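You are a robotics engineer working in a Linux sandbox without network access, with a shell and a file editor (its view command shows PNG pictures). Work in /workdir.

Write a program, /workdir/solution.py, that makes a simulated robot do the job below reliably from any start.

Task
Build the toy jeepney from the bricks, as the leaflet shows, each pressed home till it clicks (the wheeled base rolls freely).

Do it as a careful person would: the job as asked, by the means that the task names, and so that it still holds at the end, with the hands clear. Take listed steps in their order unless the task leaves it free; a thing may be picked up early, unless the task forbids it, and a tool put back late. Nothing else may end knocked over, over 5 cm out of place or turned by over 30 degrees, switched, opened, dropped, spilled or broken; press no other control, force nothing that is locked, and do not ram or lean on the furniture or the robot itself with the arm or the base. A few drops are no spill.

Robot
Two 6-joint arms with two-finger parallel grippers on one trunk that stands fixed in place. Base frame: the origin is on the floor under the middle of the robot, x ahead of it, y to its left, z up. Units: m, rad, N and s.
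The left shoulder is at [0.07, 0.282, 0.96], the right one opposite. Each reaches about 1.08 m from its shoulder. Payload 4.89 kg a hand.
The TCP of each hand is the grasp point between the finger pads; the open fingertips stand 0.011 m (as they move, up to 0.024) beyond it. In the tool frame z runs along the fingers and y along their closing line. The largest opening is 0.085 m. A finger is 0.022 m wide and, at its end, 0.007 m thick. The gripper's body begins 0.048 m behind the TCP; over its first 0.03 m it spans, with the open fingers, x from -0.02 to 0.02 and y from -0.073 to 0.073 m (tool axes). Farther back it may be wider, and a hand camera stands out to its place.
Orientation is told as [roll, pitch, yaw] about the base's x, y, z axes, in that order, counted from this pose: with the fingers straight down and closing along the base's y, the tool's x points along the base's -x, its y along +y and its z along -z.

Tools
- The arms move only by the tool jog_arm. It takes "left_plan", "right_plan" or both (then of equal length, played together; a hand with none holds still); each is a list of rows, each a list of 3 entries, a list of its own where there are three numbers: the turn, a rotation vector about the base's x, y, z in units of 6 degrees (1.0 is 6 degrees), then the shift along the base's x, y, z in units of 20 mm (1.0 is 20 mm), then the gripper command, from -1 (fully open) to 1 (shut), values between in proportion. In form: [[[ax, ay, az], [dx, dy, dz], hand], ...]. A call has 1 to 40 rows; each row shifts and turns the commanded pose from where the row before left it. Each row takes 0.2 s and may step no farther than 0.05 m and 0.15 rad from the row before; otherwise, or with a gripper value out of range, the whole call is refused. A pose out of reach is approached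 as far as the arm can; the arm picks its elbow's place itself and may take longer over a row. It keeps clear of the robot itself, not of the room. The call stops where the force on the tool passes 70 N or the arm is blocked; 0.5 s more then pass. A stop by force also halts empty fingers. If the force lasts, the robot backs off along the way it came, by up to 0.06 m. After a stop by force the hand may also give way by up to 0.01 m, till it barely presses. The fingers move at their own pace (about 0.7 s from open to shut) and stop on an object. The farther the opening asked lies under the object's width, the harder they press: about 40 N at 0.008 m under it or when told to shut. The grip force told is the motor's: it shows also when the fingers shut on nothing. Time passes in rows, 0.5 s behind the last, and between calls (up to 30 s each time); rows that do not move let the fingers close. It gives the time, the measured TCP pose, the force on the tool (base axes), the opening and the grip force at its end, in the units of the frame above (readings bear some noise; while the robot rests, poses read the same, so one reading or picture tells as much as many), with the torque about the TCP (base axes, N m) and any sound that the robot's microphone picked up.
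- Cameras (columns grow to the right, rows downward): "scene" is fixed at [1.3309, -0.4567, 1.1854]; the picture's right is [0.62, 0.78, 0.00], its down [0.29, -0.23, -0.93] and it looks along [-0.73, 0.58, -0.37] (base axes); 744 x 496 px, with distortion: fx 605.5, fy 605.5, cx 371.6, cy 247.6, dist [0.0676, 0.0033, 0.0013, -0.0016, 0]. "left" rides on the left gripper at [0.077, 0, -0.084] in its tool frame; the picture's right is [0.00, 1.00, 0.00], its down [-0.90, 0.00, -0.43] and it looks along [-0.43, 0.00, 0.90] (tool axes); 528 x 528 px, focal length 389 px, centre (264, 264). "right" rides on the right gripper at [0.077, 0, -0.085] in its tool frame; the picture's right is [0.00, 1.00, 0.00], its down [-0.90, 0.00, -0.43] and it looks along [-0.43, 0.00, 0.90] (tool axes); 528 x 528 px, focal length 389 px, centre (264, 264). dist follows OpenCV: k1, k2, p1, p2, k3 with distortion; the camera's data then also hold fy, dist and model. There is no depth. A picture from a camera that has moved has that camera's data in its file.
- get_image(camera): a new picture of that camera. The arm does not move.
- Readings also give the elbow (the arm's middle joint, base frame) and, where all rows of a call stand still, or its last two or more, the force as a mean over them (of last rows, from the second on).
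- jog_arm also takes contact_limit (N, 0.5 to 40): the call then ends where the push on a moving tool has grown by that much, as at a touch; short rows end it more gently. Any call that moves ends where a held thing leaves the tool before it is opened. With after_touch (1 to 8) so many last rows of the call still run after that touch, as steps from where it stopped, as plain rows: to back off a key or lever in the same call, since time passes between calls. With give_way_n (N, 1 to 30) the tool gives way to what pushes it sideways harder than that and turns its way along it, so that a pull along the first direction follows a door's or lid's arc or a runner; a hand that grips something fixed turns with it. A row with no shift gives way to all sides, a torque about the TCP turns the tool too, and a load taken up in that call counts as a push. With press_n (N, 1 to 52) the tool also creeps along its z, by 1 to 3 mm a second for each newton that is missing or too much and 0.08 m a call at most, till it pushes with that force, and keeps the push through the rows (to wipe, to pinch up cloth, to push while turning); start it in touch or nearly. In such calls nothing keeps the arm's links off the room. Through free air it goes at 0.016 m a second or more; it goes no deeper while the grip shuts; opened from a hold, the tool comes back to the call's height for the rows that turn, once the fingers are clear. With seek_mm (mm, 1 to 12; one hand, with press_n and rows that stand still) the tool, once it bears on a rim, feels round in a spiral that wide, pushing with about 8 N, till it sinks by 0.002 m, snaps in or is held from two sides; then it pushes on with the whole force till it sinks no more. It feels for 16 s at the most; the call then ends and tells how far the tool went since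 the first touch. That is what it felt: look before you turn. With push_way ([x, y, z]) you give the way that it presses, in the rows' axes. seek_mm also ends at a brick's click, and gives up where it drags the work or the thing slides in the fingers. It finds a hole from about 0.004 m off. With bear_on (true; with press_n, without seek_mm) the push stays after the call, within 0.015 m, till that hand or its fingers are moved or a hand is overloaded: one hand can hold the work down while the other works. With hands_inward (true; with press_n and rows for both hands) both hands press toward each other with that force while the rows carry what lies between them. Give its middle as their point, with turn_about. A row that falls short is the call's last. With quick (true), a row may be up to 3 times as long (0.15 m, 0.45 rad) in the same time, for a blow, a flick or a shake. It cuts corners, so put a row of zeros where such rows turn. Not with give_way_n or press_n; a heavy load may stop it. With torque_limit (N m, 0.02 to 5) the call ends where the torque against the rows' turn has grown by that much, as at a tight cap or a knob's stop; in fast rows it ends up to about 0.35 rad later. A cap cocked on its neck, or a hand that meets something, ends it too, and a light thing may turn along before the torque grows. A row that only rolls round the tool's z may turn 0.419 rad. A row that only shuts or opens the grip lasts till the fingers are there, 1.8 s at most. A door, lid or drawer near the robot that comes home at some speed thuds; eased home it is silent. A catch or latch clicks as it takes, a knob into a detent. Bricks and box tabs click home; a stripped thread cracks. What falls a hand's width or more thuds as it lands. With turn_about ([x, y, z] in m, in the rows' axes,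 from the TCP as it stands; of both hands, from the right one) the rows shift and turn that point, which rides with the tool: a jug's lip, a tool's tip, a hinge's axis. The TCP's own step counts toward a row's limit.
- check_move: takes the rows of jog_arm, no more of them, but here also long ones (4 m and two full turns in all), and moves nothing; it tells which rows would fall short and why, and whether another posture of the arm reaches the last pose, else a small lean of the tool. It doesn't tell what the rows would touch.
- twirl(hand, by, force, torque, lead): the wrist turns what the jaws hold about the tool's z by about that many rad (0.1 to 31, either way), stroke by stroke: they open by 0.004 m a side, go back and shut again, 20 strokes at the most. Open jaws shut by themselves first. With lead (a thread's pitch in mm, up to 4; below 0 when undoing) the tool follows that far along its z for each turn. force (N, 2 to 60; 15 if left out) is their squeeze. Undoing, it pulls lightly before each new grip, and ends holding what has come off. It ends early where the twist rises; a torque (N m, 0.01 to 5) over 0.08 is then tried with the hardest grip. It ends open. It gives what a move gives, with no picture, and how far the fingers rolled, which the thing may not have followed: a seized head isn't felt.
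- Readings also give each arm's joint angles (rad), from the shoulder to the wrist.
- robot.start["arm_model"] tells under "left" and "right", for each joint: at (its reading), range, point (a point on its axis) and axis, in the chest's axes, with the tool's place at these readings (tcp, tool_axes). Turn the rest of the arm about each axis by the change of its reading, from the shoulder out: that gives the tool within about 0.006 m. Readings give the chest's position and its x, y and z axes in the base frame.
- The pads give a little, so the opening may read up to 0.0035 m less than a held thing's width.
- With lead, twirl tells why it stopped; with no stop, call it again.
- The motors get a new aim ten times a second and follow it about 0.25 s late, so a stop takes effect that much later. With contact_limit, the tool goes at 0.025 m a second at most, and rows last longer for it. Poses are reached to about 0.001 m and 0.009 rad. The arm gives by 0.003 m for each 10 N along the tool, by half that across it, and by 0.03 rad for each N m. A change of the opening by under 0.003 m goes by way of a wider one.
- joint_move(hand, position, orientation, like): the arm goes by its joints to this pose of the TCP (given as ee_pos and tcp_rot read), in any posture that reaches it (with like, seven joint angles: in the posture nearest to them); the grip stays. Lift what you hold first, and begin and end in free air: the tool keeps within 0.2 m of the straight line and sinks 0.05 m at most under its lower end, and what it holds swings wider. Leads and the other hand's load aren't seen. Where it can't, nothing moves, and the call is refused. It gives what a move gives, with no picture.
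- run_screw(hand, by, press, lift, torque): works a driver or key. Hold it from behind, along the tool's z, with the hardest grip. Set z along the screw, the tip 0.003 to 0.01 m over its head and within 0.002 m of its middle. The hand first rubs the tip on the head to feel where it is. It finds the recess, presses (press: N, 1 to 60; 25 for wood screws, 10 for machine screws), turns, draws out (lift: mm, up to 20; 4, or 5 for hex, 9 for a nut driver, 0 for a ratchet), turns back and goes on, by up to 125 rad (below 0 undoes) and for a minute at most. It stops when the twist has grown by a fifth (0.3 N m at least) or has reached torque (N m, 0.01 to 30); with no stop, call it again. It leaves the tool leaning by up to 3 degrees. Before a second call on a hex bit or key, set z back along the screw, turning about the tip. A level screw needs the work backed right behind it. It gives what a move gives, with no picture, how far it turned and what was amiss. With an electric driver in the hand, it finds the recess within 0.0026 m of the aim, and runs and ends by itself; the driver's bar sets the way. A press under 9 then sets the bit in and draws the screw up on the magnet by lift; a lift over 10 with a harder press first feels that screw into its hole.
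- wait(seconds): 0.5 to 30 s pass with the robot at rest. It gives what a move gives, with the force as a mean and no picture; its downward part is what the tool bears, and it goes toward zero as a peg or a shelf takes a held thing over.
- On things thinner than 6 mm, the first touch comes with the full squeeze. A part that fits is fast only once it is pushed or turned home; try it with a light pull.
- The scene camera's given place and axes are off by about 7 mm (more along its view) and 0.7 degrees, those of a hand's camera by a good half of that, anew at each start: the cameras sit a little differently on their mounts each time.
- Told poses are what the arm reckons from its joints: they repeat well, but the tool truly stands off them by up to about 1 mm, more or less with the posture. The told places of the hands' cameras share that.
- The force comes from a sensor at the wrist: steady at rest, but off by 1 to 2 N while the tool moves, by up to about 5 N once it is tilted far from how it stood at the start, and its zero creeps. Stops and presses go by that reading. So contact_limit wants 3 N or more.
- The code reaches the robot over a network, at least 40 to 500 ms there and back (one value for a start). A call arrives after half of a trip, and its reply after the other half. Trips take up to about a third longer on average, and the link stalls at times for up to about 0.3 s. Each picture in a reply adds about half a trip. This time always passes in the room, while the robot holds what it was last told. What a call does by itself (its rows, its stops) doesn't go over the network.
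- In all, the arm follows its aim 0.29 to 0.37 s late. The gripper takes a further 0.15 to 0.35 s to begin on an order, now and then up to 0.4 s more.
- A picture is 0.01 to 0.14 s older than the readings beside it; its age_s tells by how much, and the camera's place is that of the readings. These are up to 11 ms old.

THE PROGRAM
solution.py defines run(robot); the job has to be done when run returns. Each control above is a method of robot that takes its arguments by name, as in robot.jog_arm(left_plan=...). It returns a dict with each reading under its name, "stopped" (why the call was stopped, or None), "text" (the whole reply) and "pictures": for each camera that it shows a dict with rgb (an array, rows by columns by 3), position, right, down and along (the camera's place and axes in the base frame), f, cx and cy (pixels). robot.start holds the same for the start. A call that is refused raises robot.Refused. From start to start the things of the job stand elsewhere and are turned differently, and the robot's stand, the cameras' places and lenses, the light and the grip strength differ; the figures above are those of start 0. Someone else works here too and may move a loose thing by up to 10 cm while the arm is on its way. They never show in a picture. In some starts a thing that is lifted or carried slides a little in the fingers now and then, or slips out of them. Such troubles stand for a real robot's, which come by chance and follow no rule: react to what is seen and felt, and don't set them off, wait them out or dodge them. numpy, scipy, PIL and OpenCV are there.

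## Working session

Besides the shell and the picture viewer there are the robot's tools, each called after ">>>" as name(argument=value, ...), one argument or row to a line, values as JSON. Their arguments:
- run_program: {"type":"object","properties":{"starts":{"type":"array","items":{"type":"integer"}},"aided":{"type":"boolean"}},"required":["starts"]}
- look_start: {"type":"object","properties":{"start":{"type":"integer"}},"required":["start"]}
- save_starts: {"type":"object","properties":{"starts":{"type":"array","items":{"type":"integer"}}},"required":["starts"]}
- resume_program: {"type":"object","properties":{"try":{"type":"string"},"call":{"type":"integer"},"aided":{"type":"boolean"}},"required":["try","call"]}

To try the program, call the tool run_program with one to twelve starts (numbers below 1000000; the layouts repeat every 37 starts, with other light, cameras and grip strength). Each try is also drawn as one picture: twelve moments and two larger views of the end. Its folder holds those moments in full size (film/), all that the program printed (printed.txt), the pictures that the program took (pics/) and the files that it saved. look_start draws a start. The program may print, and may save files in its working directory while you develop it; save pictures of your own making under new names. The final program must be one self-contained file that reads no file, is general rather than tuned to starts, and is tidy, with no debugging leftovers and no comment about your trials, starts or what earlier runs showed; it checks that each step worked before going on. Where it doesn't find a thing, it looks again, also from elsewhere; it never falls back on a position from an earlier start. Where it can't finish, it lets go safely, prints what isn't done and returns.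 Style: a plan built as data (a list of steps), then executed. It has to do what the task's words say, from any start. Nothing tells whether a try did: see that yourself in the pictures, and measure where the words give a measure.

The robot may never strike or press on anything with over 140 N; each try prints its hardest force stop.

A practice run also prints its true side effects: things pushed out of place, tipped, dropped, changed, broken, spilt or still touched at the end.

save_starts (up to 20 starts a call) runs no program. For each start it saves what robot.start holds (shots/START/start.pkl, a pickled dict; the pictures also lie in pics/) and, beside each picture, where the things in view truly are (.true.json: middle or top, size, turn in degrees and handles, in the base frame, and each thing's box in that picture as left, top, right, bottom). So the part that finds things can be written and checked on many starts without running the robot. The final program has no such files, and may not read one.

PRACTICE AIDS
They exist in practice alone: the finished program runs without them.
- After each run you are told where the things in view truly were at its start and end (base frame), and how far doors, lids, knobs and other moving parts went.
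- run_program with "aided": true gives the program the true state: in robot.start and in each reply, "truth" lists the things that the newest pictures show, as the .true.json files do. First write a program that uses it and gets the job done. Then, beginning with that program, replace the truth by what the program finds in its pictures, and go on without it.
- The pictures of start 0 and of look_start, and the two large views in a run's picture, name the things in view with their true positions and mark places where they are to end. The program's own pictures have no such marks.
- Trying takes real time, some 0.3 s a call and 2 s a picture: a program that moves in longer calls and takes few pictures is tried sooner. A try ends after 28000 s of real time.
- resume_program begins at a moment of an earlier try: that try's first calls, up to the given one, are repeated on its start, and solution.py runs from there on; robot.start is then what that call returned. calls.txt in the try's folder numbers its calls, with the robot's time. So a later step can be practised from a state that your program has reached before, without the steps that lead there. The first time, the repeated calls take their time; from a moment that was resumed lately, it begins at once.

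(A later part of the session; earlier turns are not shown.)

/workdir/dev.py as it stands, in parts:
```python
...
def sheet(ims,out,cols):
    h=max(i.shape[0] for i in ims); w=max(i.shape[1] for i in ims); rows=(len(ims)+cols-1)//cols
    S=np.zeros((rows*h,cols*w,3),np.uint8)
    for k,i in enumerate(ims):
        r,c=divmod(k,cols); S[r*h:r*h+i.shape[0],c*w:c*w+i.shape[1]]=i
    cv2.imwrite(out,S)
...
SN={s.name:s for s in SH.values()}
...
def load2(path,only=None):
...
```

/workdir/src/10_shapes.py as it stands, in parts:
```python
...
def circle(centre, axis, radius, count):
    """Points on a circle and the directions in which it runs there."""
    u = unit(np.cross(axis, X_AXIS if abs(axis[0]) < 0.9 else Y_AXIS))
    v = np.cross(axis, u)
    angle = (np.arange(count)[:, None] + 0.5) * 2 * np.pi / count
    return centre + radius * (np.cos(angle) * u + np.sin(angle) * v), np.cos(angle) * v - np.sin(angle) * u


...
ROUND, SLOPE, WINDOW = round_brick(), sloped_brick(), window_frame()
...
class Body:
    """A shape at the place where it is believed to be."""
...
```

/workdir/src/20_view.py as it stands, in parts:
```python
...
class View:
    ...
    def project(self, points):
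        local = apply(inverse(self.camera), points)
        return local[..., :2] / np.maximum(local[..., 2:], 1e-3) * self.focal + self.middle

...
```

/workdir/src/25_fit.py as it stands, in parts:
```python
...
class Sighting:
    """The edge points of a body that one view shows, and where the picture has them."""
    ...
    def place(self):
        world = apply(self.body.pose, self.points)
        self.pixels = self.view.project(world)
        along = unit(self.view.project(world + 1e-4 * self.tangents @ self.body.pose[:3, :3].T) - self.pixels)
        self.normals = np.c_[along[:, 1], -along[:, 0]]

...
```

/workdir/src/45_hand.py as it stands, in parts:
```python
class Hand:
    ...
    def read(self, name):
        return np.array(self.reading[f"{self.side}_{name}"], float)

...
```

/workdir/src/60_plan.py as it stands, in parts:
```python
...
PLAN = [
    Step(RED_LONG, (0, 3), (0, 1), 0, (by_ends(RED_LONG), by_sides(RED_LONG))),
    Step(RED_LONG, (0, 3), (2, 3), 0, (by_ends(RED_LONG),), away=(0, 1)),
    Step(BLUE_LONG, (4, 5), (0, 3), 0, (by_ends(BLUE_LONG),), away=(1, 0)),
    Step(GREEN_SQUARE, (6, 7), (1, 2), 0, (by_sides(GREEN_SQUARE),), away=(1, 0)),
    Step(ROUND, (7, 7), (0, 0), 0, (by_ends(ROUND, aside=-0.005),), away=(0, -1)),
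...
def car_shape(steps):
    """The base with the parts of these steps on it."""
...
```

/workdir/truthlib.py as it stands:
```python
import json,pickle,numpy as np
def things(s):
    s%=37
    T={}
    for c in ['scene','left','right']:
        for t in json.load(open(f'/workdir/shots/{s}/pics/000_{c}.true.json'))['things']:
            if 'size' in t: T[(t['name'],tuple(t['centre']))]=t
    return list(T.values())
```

```bash
cd /workdir && sed -n '/STEP 2/,/STEP 3/p' runs/014_start2/log.txt | grep 'offset\|track' | cut -c1-110 | tail -17; sed -n '/STEP 5/,/STEP 6/p' runs/014_start2/log.txt | cut -c1-120 | grep -v 'inspect\|seek\|found\|width'; grep -B3 "did not close" runs/014_start[24]/log.txt | grep width | cut -c1-80;  grep "of 25" runs/014_start[24]/log.txt | cut -c1-80
```

```text
  283    track 41 brick 0.82 [ 0.   0.1  0.2 -0.3 -0.   0. ] 
  283    track 41 jeepney 0.83 [ 0.   0.4  0.  -0.1  0.   0. ] 
  287    track 42 brick 0.84 [ 0.   0.1  0.   0.1 -0.  -0. ] 
  287    track 42 jeepney 0.83 [-0.8 -0.3 -0.1 -0.   0.1  0. ] 
  287   offset [-0.  -1.   4.3 -0.  -0.   0. ] side 1.0 high 4.3
  298    track 43 jeepney 0.84 [-0.6 -0.2  0.2 -0.1 -0.  -0.1] 
  298    track 43 brick 0.84 [-0.6  1.8  0.4 -0.3  0.2 -0. ] 
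  298   offset [-0.7 -1.1  4.1 -0.1  0.3  0.1] side 1.2 high 4.3
  319    track 44 jeepney 0.82 [-0.  -0.8 -0.4  0.  -0.1 -0.2] 
  319    track 44 brick 0.83 [-1.2 -1.   3.7 -0.2 -0.1  0.3] 
  319   offset [-0.3 -1.1  4.1 -0.1 -0.1  0.4] side 1.3 high 4.2
  340    track 45 jeepney 0.82 [ 1.4 -0.5  0.4 -0.1  0.1 -0.1] 
  340    track 45 brick 0.83 [-0.5 -1.6  3.8  1.   0.3 -0. ] 
  340   offset [ 0.  -0.2  3.5  0.9  0.3  0. ] side 0.2 high 3.9
  359    track 46 jeepney 0.83 [ 1.  -0.2  0.1 -0.   0.  -0.1] 
  359    track 46 brick 0.83 [-0.3 -0.9  0.2 -0.1  0.1 -0.1] 
  359   offset [-0.   0.1  0.2 -0.2  0.1  0. ] side 0.1 high 0.3
  529 STEP 5 yellow round brick
  546 move yellow round brick left direct tool tilt 0
  558    track 76 brick 0.69 [-0.9  1.4 -0.  -0.  -0.   0. ] err [ 0.  -0.1 -0.5] tilt 0
  566    track 77 brick 0.73 [ 0.2  0.2 -0.5 -0.1  0.  -0. ] 
  570    track 78 brick 0.77 [ 0.1  0.3  0.2  0.2 -0.   0. ] 
  570    track 78 jeepney 0.82 [ 0.1  0.4 -0.3  0.1  0.  -0. ] 
  574    track 79 brick 0.80 [ 0.   0.1  0.2 -0.2 -0.   0. ] 
  574    track 79 jeepney 0.78 [-0.  -0.3  0.  -0.   0.  -0.1] 
  578     > stopped in row 5 (left hand): touch w 15.7
  578    track 80 brick 0.81 [ 0.   0.1  0.2 -0.1 -0.   0. ] 
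  578    track 80 jeepney 0.78 [-0.4  0.1  0.2 -0.   0.   0. ] 
  578   offset [ 0.6  0.5  5.1 -0.2  0.   0.1] side 0.6 high 5.1
  580   press 9 [-1.2 -0.9  8.1] 0
  582   press 18 [-1.9 -1.5 16.1] 0
  584   press 24 [-0.7 -0.7  6. ] 0
  585   eased [-2.   0.6  7.8] 0
  589    track 81 jeepney 0.24 [-4.1  0.2  0.   0.   0.  -0. ] err [-46.9  46.8   0.2] tilt 0
  589 TROUBLE the yellow round brick did not go home
  641 move yellow round brick left direct tool tilt 0
  644    track 91 brick 0.75 [-0.   0.3 -0.   0.  -0.  -0. ] 
  652    track 92 brick 0.73 [-0.3 -0.9 -0.6  0.1 -0.  -0. ] 
  657    track 93 brick 0.74 [-0.1 -0.  -0.3 -0.2 -0.   0. ] 
  657    track 93 jeepney 0.77 [-0.1 -0.1  0.  -0.1 -0.   0. ] 
  662    track 94 brick 0.70 [-0.1 -0.1  0.1  0.2 -0.  -0. ] err [-0.6  0.1 -0.2] tilt 0
  662    track 94 jeepney 0.76 [ 0.3  0.   0.1  0.  -0.  -0. ] 
  666     > stopped in row 6 (left hand): touch w 15.7
  666    track 95 brick 0.70 [-0.  -0.1  0.2  0.2 -0.  -0. ] err [-0.3  0.2  0.2] tilt 0
  666    track 95 jeepney 0.77 [-0.3 -0.1  0.1  0.  -0.   0. ] 
  666   offset [ 0.   1.   4.8  0.2  0.1 -0.1] side 1.0 high 4.8
  669   press 9 [-1.6 -1.4  8.3] 0
  671     > heard: click w 15.7
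  671   press 18 [-1.1 -0.8 12.7] 1
  672   eased [-0.7 -0.3 18.4] 1
  676    track 96 jeepney 0.77 [-1.5 -0.1  0.1 -0.1  0.   0. ] 
  676    track 96 brick 0.80 [ 0.6  0.4  0.6  0.1  0.5 -0. ] 
  676   offset [-0.2  0.   0.4  0.3  1.1 -0.2] side 0.2 high 0.4
  676 STEP 6 green sloped brick
runs/014_start2/log.txt-  954   width 0.0 of 25.2 30.9
runs/014_start4/log.txt-  958   width 0.0 of 25.2 10.6
runs/014_start4/log.txt- 1062   width 0.0 of 25.2 10.8
runs/014_start4/log.txt- 1097   width 0.9 of 25.2 3.1
runs/014_start2/log.txt:  913   width 25.2 of 25.2 40.6
runs/014_start2/log.txt:  954   width 0.0 of 25.2 30.9
runs/014_start2/log.txt:  992   width 25.2 of 25.2 40.9
runs/014_start4/log.txt:  958   width 0.0 of 25.2 10.6
runs/014_start4/log.txt: 1005   width 25.2 of 25.2 19.5
runs/014_start4/log.txt: 1062   width 0.0 of 25.2 10.8
runs/014_start4/log.txt: 1097   width 0.9 of 25.2 3.1
runs/014_start4/log.txt: 1135   width 25.2 of 25.2 20.1
```

```bash
cd /workdir && cat >> dev.py <<'EOF'
SN['jeepney']=None
def scene(v):
    d=v.info; B=[Body(SN[n] or car_shape(PLAN[:d['done']]),p) for n,p in d['bodies']]
    if d['held']: B.append(Body(SN[d['held']] or car_shape(PLAN[:d['done']]),v.tool@d['hold']))
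    return B
def zoom(v,centre,half,size=520,bodies=(),gamma=.7):
    c=v.project(np.array(centre)); k=size/(2*half); M=np.array([[k,0,size/2-k*c[0]],[0,k,size/2-k*c[1]]])
    im=cv2.warpAffine(v.rgb[...,::-1].astype(np.float32),M,(size,size),flags=cv2.INTER_CUBIC)
    im=np.clip(255*(np.clip(im,0,None)/max(np.percentile(im,99.5),1))**gamma,0,255).astype(np.uint8)
    for b in bodies:
        s=Sighting(b,v,bodies,True); s.place()
        for p in s.pixels@M[:,:2].T+M[:,2]: cv2.circle(im,(int(p[0]*8),int(p[1]*8)),7,(255,0,255),-1,cv2.LINE_AA,3)
    return im
EOF
cat > t21.py <<'EOF'
exec(open('dev.py').read())
H,V=load2('runs/014_start0',only=[58,59,60])
ims=[]
for k in (58,59,60):
    v=V[k]; B=scene(v); r=[b for b in B if b.shape is ROUND][-1]; ims.append(zoom(v,r.middle,90,bodies=[]))
    print([(t['name'][:12],t['centre'],t['yaw'],t['tilt'],t['foot_top_z']) for t in v.truth if 'size' in t and ('round' in t['name'] or 'base' in t['name'] or 'green' in t['name'])])
sheet(ims,'viz/a.png',3)
EOF
python3 t21.py
```

```text
[('dark grey wh', [0.625, 0.079, 0.747], 71.0, 0, [0.729, 0.765]), ('green two-by', [0.641, 0.124, 0.773], -109.0, 0, [0.761, 0.784]), ('yellow round', [0.667, 0.124, 0.781], -126.0, 0, [0.769, 0.792]), ('yellow round', [1.042, 0.145, 0.732], 131.0, 0, [0.72, 0.743]), ('green two-by', [0.322, 0.073, 0.732], 105.0, 0, [0.72, 0.743])]
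[('dark grey wh', [0.625, 0.079, 0.747], 71.0, 0, [0.729, 0.765]), ('green two-by', [0.641, 0.124, 0.773], -109.0, 0, [0.761, 0.784]), ('yellow round', [0.667, 0.123, 0.777], -126.0, 1, [0.765, 0.789]), ('yellow round', [1.042, 0.145, 0.732], 131.0, 0, [0.72, 0.743]), ('green two-by', [0.322, 0.073, 0.732], 105.0, 0, [0.72, 0.743])]
[('dark grey wh', [0.624, 0.08, 0.747], 69.0, 0, [0.729, 0.765]), ('green two-by', [0.642, 0.125, 0.773], -111.0, 0, [0.761, 0.784]), ('yellow round', [0.667, 0.124, 0.773], -127.0, 4, [0.761, 0.786]), ('yellow round', [1.042, 0.145, 0.732], 131.0, 0, [0.72, 0.743]), ('green two-by', [0.322, 0.073, 0.732], 105.0, 0, [0.72, 0.743])]
```

View /workdir/viz/a.png

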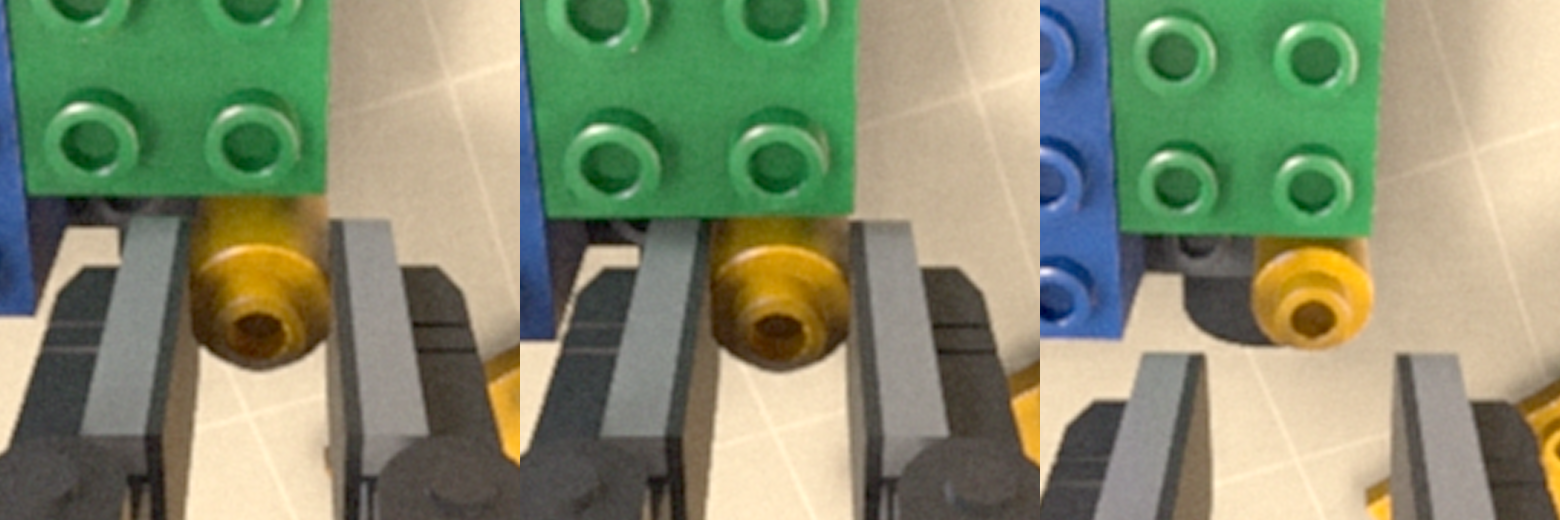

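```bash
cd /workdir && ls && wc -l src/*.py && cat build.sh
```

```text
build.sh
cal.pkl
dev.py
dev_collect.py
dev_drift.py
dev_e1.py
dev_hooks.py
dev_survey.py
lib0.py
lib1.py
mats.pkl
o1.txt
o2.txt
pics
px.npy
runs
shots
solution.py
src
start0
t1.py
t10.py
t11.py
t12.py
t13.py
t14.py
t15.py
t16.py
t17.py
t18.py
t19.py
t2.py
t20.py
t21.py
t3.py
t4.py
t5.py
t6.py
t7.py
t8.py
t9.py
tools_sheet.py
truthlib.py
viz
  118 src/00_head.py
  194 src/10_shapes.py
   33 src/18_colour.py
   92 src/20_view.py
  162 src/25_fit.py
   68 src/30_room.py
   98 src/40_arm.py
   78 src/45_hand.py
  116 src/50_space.py
  195 src/55_find.py
   78 src/60_plan.py
  238 src/65_grasp.py
  174 src/70_scout.py
  245 src/80_build.py
    9 src/90_run.py
 1898 total
#!/bin/bash
# ./build.sh dev [extra.py] | final
cd /workdir
if [ "$1" = final ]; then cat src/*.py | grep -v ' #D$' > solution.py; else cat src/*.py dev_hooks.py $2 > solution.py; fi
python3 -c "import ast;ast.parse(open('solution.py').read())" && wc -l solution.py
```

```bash
cd /workdir && cat src/00_head.py src/10_shapes.py src/18_colour.py src/20_view.py
```

```text
"""Builds the toy jeepney from the loose bricks, in the order of the leaflet.

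The hand cameras find every part by fitting a model of its edges to the
pictures.  Each part is gripped, measured again in the hand, set on its studs
and pressed until it clicks.  All lengths are in metres, all poses are 4x4
matrices in the robot's base frame.
"""
import collections
import contextlib
import functools
import itertools
from dataclasses import dataclass, field

import cv2
import numpy as np
from scipy import ndimage
from scipy.spatial import ConvexHull
from scipy.spatial.transform import Rotation

TABLE_Z = 0.720
MAT_SIZE = np.array([0.62, 0.32, 0.009])
MAT_Z = TABLE_Z + MAT_SIZE[2]
PITCH = 0.016
BRICK_H = 0.0192
PLATE_H = 0.0064
STUD_H = 0.004
DECK_H = 0.032
X_AXIS, Y_AXIS, Z_AXIS = np.eye(3)


class Trouble(Exception):
    """A step did not work out as it was planned."""


# ---------------------------------------------------------------- geometry

def unit(v):
    return v / np.maximum(np.linalg.norm(v, axis=-1, keepdims=True), 1e-12)


def pose(position=(0, 0, 0), rotvec=(0, 0, 0)):
    T = np.eye(4)
    T[:3, :3] = Rotation.from_rotvec(rotvec).as_matrix()
    T[:3, 3] = position
    return T


def flat(x, y, z=0.0, yaw=0.0):
    return pose((x, y, z), (0, 0, yaw))


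def inverse(T):
    out = np.eye(4)
    out[:3, :3] = T[:3, :3].T
    out[:3, 3] = -T[:3, :3].T @ T[:3, 3]
    return out


def apply(T, points):
    return np.asarray(points) @ T[:3, :3].T + T[:3, 3]


def shifted(T, shift):
    out = T.copy()
    out[:3, 3] += shift
    return out


def turned(T, rotvec):
    """T turned about its own origin, by a rotation given in the outer frame."""
    out = T.copy()
    out[:3, :3] = Rotation.from_rotvec(rotvec).as_matrix() @ T[:3, :3]
    return out


def rotvec_of(R):
    return Rotation.from_matrix(R[:3, :3]).as_rotvec()


def turn_between(a, b):
    """The shortest rotation vector that takes direction a to direction b."""
    axis = np.cross(a, b)
    return unit(axis) * np.arctan2(np.linalg.norm(axis), np.dot(a, b))


def separation(a, b):
    """The distance and the angle between two poses."""
    return np.linalg.norm(a[:3, 3] - b[:3, 3]), np.linalg.norm(rotvec_of(a @ inverse(b)))


def wrap(angle):
    return (angle + np.pi) % (2 * np.pi) - np.pi


def yaw_of(T):
    return np.arctan2(T[1, 0], T[0, 0])


def tilt_of(T):
    return np.arccos(np.clip(T[2, 2], -1, 1))


def lean_of(T):
    """The rotation vector that makes the steepest of T's axes upright."""
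    up = T[:3, np.abs(T[2, :3]).argmax()]
    return turn_between(up * np.sign(up[2]), Z_AXIS)


def levelled(T):
    return turned(T, lean_of(T))


def box_distance(points, T, half):
    """Signed distance of points from the box with middle T and these half sizes."""
    q = np.abs((points - T[:3, 3]) @ T[:3, :3]) - half
    return np.linalg.norm(np.maximum(q, 0), axis=-1) + np.minimum(q.max(axis=-1), 0)


# ---------------------------------------------------------------- shapes of the parts

STUD_R, STUD_HOLE_R = 0.0046, 0.00285
PLAY = 0.0005


def corners_of(low, high):
    return np.array(list(itertools.product(*zip(low, high))), float)


def hull_of(points):
    return points[ConvexHull(points).vertices]


def circle(centre, axis, radius, count):
    """Points on a circle and the directions in which it runs there."""
    u = unit(np.cross(axis, X_AXIS if abs(axis[0]) < 0.9 else Y_AXIS))
    v = np.cross(axis, u)
    angle = (np.arange(count)[:, None] + 0.5) * 2 * np.pi / count
    return centre + radius * (np.cos(angle) * u + np.sin(angle) * v), np.cos(angle) * v - np.sin(angle) * u


class Shape:
    """A rigid thing as convex solids and points on its edges; the origin is under its middle."""

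    def __init__(self, name="", colour="", size=(0, 0, 0), turns=2):
        self.name, self.colour, self.size, self.turns = name, colour, np.array(size, float), turns
        self.hulls, self.cylinders, self.boxes = [], [], []
        self.members = [(self, np.eye(4))]
        self.planes = np.zeros((0, 10, 4))
        self.points, self.tangents, self.fine = np.zeros((0, 3)), np.zeros((0, 3)), np.zeros(0, bool)

    def add_edge(self, points, tangents, fine=False):
        self.points = np.vstack([self.points, points])
        self.tangents = np.vstack([self.tangents, np.broadcast_to(tangents, points.shape)])
        self.fine = np.append(self.fine, np.broadcast_to(fine, len(points)))

    def add_line(self, a, b, fine=False):
        a, b = np.array(a), np.array(b)
        count = max(2, int(np.linalg.norm(b - a) / 0.002))
        self.add_edge(a + (np.arange(count)[:, None] + 0.5) / count * (b - a), unit(b - a), fine)

    def add_loop(self, corners, fine=False):
        for a, b in zip(corners, np.roll(corners, -1, axis=0)):
            self.add_line(a, b, fine)

    def add_solid(self, corners, hiding_corners=None):
        faces = np.unique(ConvexHull(corners if hiding_corners is None else hiding_corners).equations.round(7), axis=0)
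        self.planes = np.vstack([self.planes, faces[np.arange(10) % len(faces)][None]])
        self.hulls.append(corners)

    def add_prism(self, profile, half_width):
        """A convex outline of (x, z) corners, drawn out along y."""
        ends = [np.array([(x, y, z) for x, z in profile]) for y in (-half_width, half_width)]
        for end in ends:
            self.add_loop(end)
        for a, b in zip(*ends):
            self.add_line(a, b)
        self.add_solid(np.vstack(ends))

    def add_box(self, half_x, half_y, bottom, top):
        self.add_prism([(-half_x, bottom), (half_x, bottom), (half_x, top), (-half_x, top)], half_y)

    def add_cylinder(self, a, b, radius, fine=False):
        a, b = np.array(a), np.array(b)
        axis = unit(b - a)
        for end in (a, b):
            self.add_edge(*circle(end, axis, radius, max(12, int(radius / 0.0003))), fine)
        self.add_solid(*(np.vstack([circle(end, axis, radius, n)[0] for end in (a, b)]) for n in (20, 8)))
        if not fine:
            self.cylinders.append((a, b, radius))

    def add_studs(self, columns, rows, z, shift=0.0):
        for i, j in itertools.product(range(columns), range(rows)):
            foot = np.array([(i - (columns - 1) / 2) * PITCH + shift, (j - (rows - 1) / 2) * PITCH, z])
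            self.add_cylinder(foot, foot + STUD_H * Z_AXIS, STUD_R, fine=True)
            self.add_edge(*circle(foot + STUD_H * Z_AXIS, Z_AXIS, STUD_HOLE_R, 10), fine=True)
        if columns * rows > 4:
            self.hulls[-columns * rows:] = [hull_of(np.vstack(self.hulls[-columns * rows:]))]
        half = np.array([columns - 1, rows - 1]) * PITCH / 2 + STUD_R
        self.add_bulk((shift - half[0], -half[1], z), (shift + half[0], half[1], z + STUD_H))

    def add_bulk(self, low, high):
        """A box that the hands have to keep clear of."""
        self.boxes.append((pose(np.add(low, high) / 2), np.subtract(high, low) / 2))

    def add_shape(self, other, T):
        self.add_edge(apply(T, other.points), other.tangents @ T[:3, :3].T, other.fine)
        self.hulls += [apply(T, corners) for corners in other.hulls]
        self.planes = np.vstack([self.planes, other.planes @ inverse(T)])
        self.cylinders += [(apply(T, a), apply(T, b), radius) for a, b, radius in other.cylinders]
        self.boxes += [(T @ middle, half) for middle, half in other.boxes]

    def edges_from(self, eye):
        """All edge points, with the sides of the cylinders as they are seen from eye."""
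        points, tangents, fine = [self.points], [self.tangents], [self.fine]
        for a, b, radius in self.cylinders:
            axis = unit(b - a)
            toward = eye - a - axis * ((eye - a) @ axis)
            lean = min(radius / max(np.linalg.norm(toward), 1e-6), 1)
            for side in (1, -1):
                out = lean * unit(toward) + side * np.sqrt(1 - lean ** 2) * np.cross(axis, unit(toward))
                points.append(a + radius * out + np.linspace(0.1, 0.9, 9)[:, None] * (b - a))
                tangents.append(np.tile(axis, (9, 1)))
                fine.append(np.zeros(9, bool))
        return np.vstack(points), np.vstack(tangents), np.concatenate(fine)

    @property
    def middle(self):
        return np.array([0, 0, self.size[2] / 2])

    def corners(self):
        return hull_of(np.vstack(self.hulls))


def blank(name, colour, columns, rows, height, turns):
    shape = Shape(name, colour, (columns * PITCH - PLAY, rows * PITCH - PLAY, height), turns)
    shape.add_bulk((*-shape.size[:2] / 2, 0), (*shape.size[:2] / 2, height))
    return shape


def brick(name, colour, columns, rows, height=BRICK_H):
    shape = blank(name, colour, columns, rows, height, 4 if columns == rows else 2)
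    shape.add_box(*shape.size[:2] / 2, 0, height)
    shape.add_studs(columns, rows, height)
    return shape


def round_brick():
    shape = blank("yellow round brick", "yellow", 1, 1, BRICK_H, 12)
    shape.add_cylinder((0, 0, 0), (0, 0, BRICK_H), 0.0076)
    shape.add_studs(1, 1, BRICK_H)
    return shape


def sloped_brick():
    shape = blank("green sloped brick", "green", 2, 2, BRICK_H, 1)
    half = shape.size[0] / 2
    shape.add_prism([(-half, 0), (half, 0), (half, 0.0066), (0, BRICK_H), (-half, BRICK_H)], half)
    shape.add_studs(1, 2, BRICK_H, shift=-PITCH / 2)
    return shape


def window_frame():
    shape = brick("white window frame", "white", 4, 1, 2 * BRICK_H)
    x, low, high = 0.027, 0.006, 0.032
    for y in (-shape.size[1] / 2, shape.size[1] / 2):
        shape.add_loop([(-x, y, low), (x, y, low), (x, y, high), (-x, y, high)], fine=True)
    return shape


def wheeled_base():
    shape = Shape("wheeled base", "dark", (8 * PITCH - PLAY, 4 * PITCH - PLAY, DECK_H))
    shape.add_box(*shape.size[:2] / 2, 0.0224, DECK_H)
    shape.add_bulk((-0.064, -0.032, 0.006), (0.064, 0.032, DECK_H))
    shape.add_studs(8, 4, DECK_H)
    for x, side in itertools.product((-0.049, 0.049), (-1, 1)):
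        shape.add_cylinder((x, side * 0.034, 0.014), (x, side * 0.046, 0.014), 0.014)
        shape.add_bulk((x - 0.014, side * 0.04 - 0.006, 0), (x + 0.014, side * 0.04 + 0.006, 0.028))
    return shape


BASE = wheeled_base()
RED_LONG = brick("red two-by-four brick", "red", 4, 2)
BLUE_LONG = brick("blue two-by-four brick", "blue", 4, 2)
GREEN_SQUARE = brick("green two-by-two brick", "green", 2, 2)
ORANGE_SQUARE = brick("orange two-by-two brick", "orange", 2, 2)
RED_SHORT = brick("red one-by-two brick", "red", 2, 1)
PLATE = brick("yellow two-by-six plate", "yellow", 6, 2, PLATE_H)
ROUND, SLOPE, WINDOW = round_brick(), sloped_brick(), window_frame()
SHAPES = [RED_LONG, RED_SHORT, BLUE_LONG, GREEN_SQUARE, SLOPE, ORANGE_SQUARE, PLATE, ROUND, BASE, WINDOW]


@dataclass(eq=False)
class Body:
    """A shape at the place where it is believed to be."""
    shape: Shape
    pose: np.ndarray
    score: float = 0.0

    @property
    def middle(self):
        return apply(self.pose, self.shape.middle)

    @property
    def members(self):
        return [Body(shape, self.pose @ T) for shape, T in self.shape.members]

    @property
    def boxes(self):
        return [(self.pose @ middle, half) for middle, half in self.shape.boxes]


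# ---------------------------------------------------------------- colours

# Where each colour lies in the plane of (log red/green, log blue/green), the mat being at (0, 0).
# Shade leaves these ratios alone; gloss draws them toward grey along the given line.
COLOUR_LINES = {
    "ground": [(0.0, 0.0), (0.09, -0.09), (0.12, -0.19)],
    "grey": [(-0.06, 0.10), (-0.11, 0.21)],
    "red": [(0.35, 0.08), (1.0, 0.02), (2.5, -0.05)],
    "orange": [(0.33, -0.11), (0.50, -0.33), (0.62, -0.80), (0.70, -2.5)],
    "yellow": [(0.17, -0.33), (0.24, -0.70), (0.28, -2.5)],
    "green": [(-0.30, -0.04), (-0.70, -0.33), (-2.5, -0.80)],
    "blue": [(-0.12, 0.42), (-0.30, 0.68), (-0.80, 0.92), (-2.5, 1.1)],
}
# How well a grey pixel's lightness (log, against the mat) suits white and dark plastic.
GREY_LIGHTNESS = {"white": ((-0.9, -0.6, -0.2, 0.05), (-1, 0.25, 0.35, 1)),
                  "dark": ((-0.6, -0.3, 0.1, 0.3), (1, 0.6, 0.3, -1))}
COLOUR_STEP, COLOUR_RANGE = 0.01, 2.5


def colour_tables():
    """For each colour, a table from 1 (clearly this colour) to -1 (clearly another)."""
    cells, distance = round(2 * COLOUR_RANGE / COLOUR_STEP), {}
    for name, line in COLOUR_LINES.items():
        image = np.ones((cells, cells), np.uint8)
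        cv2.polylines(image, [np.round(np.add(line, COLOUR_RANGE) / COLOUR_STEP).astype(np.int32)], False, 0)
        distance[name] = ndimage.distance_transform_edt(image).astype(np.float32) * COLOUR_STEP
    return {name: np.clip((np.min([d for other, d in distance.items() if other != name], axis=0) - own) / 0.07, -1, 1)
            for name, own in distance.items()}


COLOUR_TABLES = colour_tables()


# ---------------------------------------------------------------- pictures

def camera_pose(picture):
    return np.vstack([np.column_stack([picture[key] for key in ("right", "down", "along", "position")]), [0, 0, 0, 1]])


class View:
    """One picture of a hand's camera, with the place it was taken from."""

    def __init__(self, hand, picture):
        self.hand, self.opening, self.told = hand, hand.width, camera_pose(picture)
        self.tool = self.told @ inverse(hand.told_mount)
        self.focal = picture["f"]
        self.middle = np.array([picture["cx"], picture["cy"]]) - 0.5
        self.smooth = cv2.GaussianBlur(picture["rgb"].astype(np.float32), (0, 0), 0.7)
        self.log = np.log(self.smooth + 6)
        self.maps = {}

    @property
    def camera(self):
        return self.told @ self.hand.mount

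    def project(self, points):
        local = apply(inverse(self.camera), points)
        return local[..., :2] / np.maximum(local[..., 2:], 1e-3) * self.focal + self.middle

    def ray(self, pixel):
        return self.camera[:3, :3] @ np.append((np.asarray(pixel) - self.middle) / self.focal, 1)

    def on_plane(self, pixel, z):
        eye, ray = self.camera[:3, 3], self.ray(pixel)
        return eye + ray * (z - eye[2]) / min(ray[2], -1e-3)

    def shows(self, body, margin=20):
        return np.abs(self.project(body.middle) - self.middle).max() < self.middle[0] + margin

    def is_close(self, body):
        return np.linalg.norm(body.middle - self.camera[:3, 3]) < 0.27

    def may_hide(self, other, body):
        sight = [b.middle - self.camera[:3, 3] for b in (other, body)]
        spread = sum((np.linalg.norm(b.shape.size) / 2 + 0.01) / np.linalg.norm(s) for b, s in zip((other, body), sight))
        return other is not body and np.linalg.norm(unit(sight[0]) - unit(sight[1])) < spread

    def outline(self, corner_sets):
        """Mask of the pixels covered by convex bodies, each given by its corners."""
        mask = np.zeros(self.log.shape[:2], np.uint8)
        for corners in corner_sets:
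            pixels = np.clip(self.project(corners), -4000, 4000)
            cv2.fillConvexPoly(mask, cv2.convexHull(np.round(pixels * 8).astype(np.int32)), 1, shift=3)
        return mask

    @property
    def free(self):
        """Mask of the pixels that the hand's own fingers leave free."""
        key = ("free", self.hand.mount.tobytes())
        if key not in self.maps:
            margin = self.hand.doubt
            boxes = finger_boxes(self.opening) + [((-0.015, -0.075, -0.08), (0.015, 0.075, -0.050))]
            corners = [apply(self.tool, box_surface(np.subtract(low, margin), np.add(high, margin), 1))
                       for low, high in boxes]
            self.maps[key] = 1 - self.outline(corners)
        return self.maps[key]

    def colour(self, name):
        """How clearly each pixel is of the named colour, or of one of several, from 1 to -1."""
        if " " in name:
            return np.max([self.colour(one) for one in name.split()], axis=0)
        if name not in self.maps:
            relative = self.log - self.hand.mat_colour
            if name in COLOUR_TABLES:
                cells = (relative[..., ::2] - relative[..., 1:2] + COLOUR_RANGE) / COLOUR_STEP
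                image = cv2.remap(COLOUR_TABLES[name], cells.astype(np.float32), None, cv2.INTER_LINEAR,
                                  borderMode=cv2.BORDER_REPLICATE)
                if name != "grey":
                    stud_gap = np.ones((int(0.005 * self.focal / max(self.told[2, 3] - MAT_Z, 0.12)) * 2 + 1,) * 2)
                    image = np.maximum(image, cv2.morphologyEx(image, cv2.MORPH_CLOSE, stud_gap).clip(None, 0.2))
                self.maps[name] = image
            else:
                likely = np.interp(relative.mean(axis=2), *GREY_LIGHTNESS[name])
                self.maps[name] = np.minimum(self.colour("grey"), likely).astype(np.float32)
        return self.maps[name]

    def lookup(self, image, pixels):
        """The values of an image at the nearest pixels, and which of these can be seen."""
        u, v = np.moveaxis(np.round(pixels).astype(int), -1, 0)
        rows, columns = image.shape[:2]
        inside = (u >= 0) & (u < columns) & (v >= 0) & (v < rows)
        u, v = np.clip(u, 0, columns - 1), np.clip(v, 0, rows - 1)
        return image[v, u], inside & (self.free[v, u] > 0)
```

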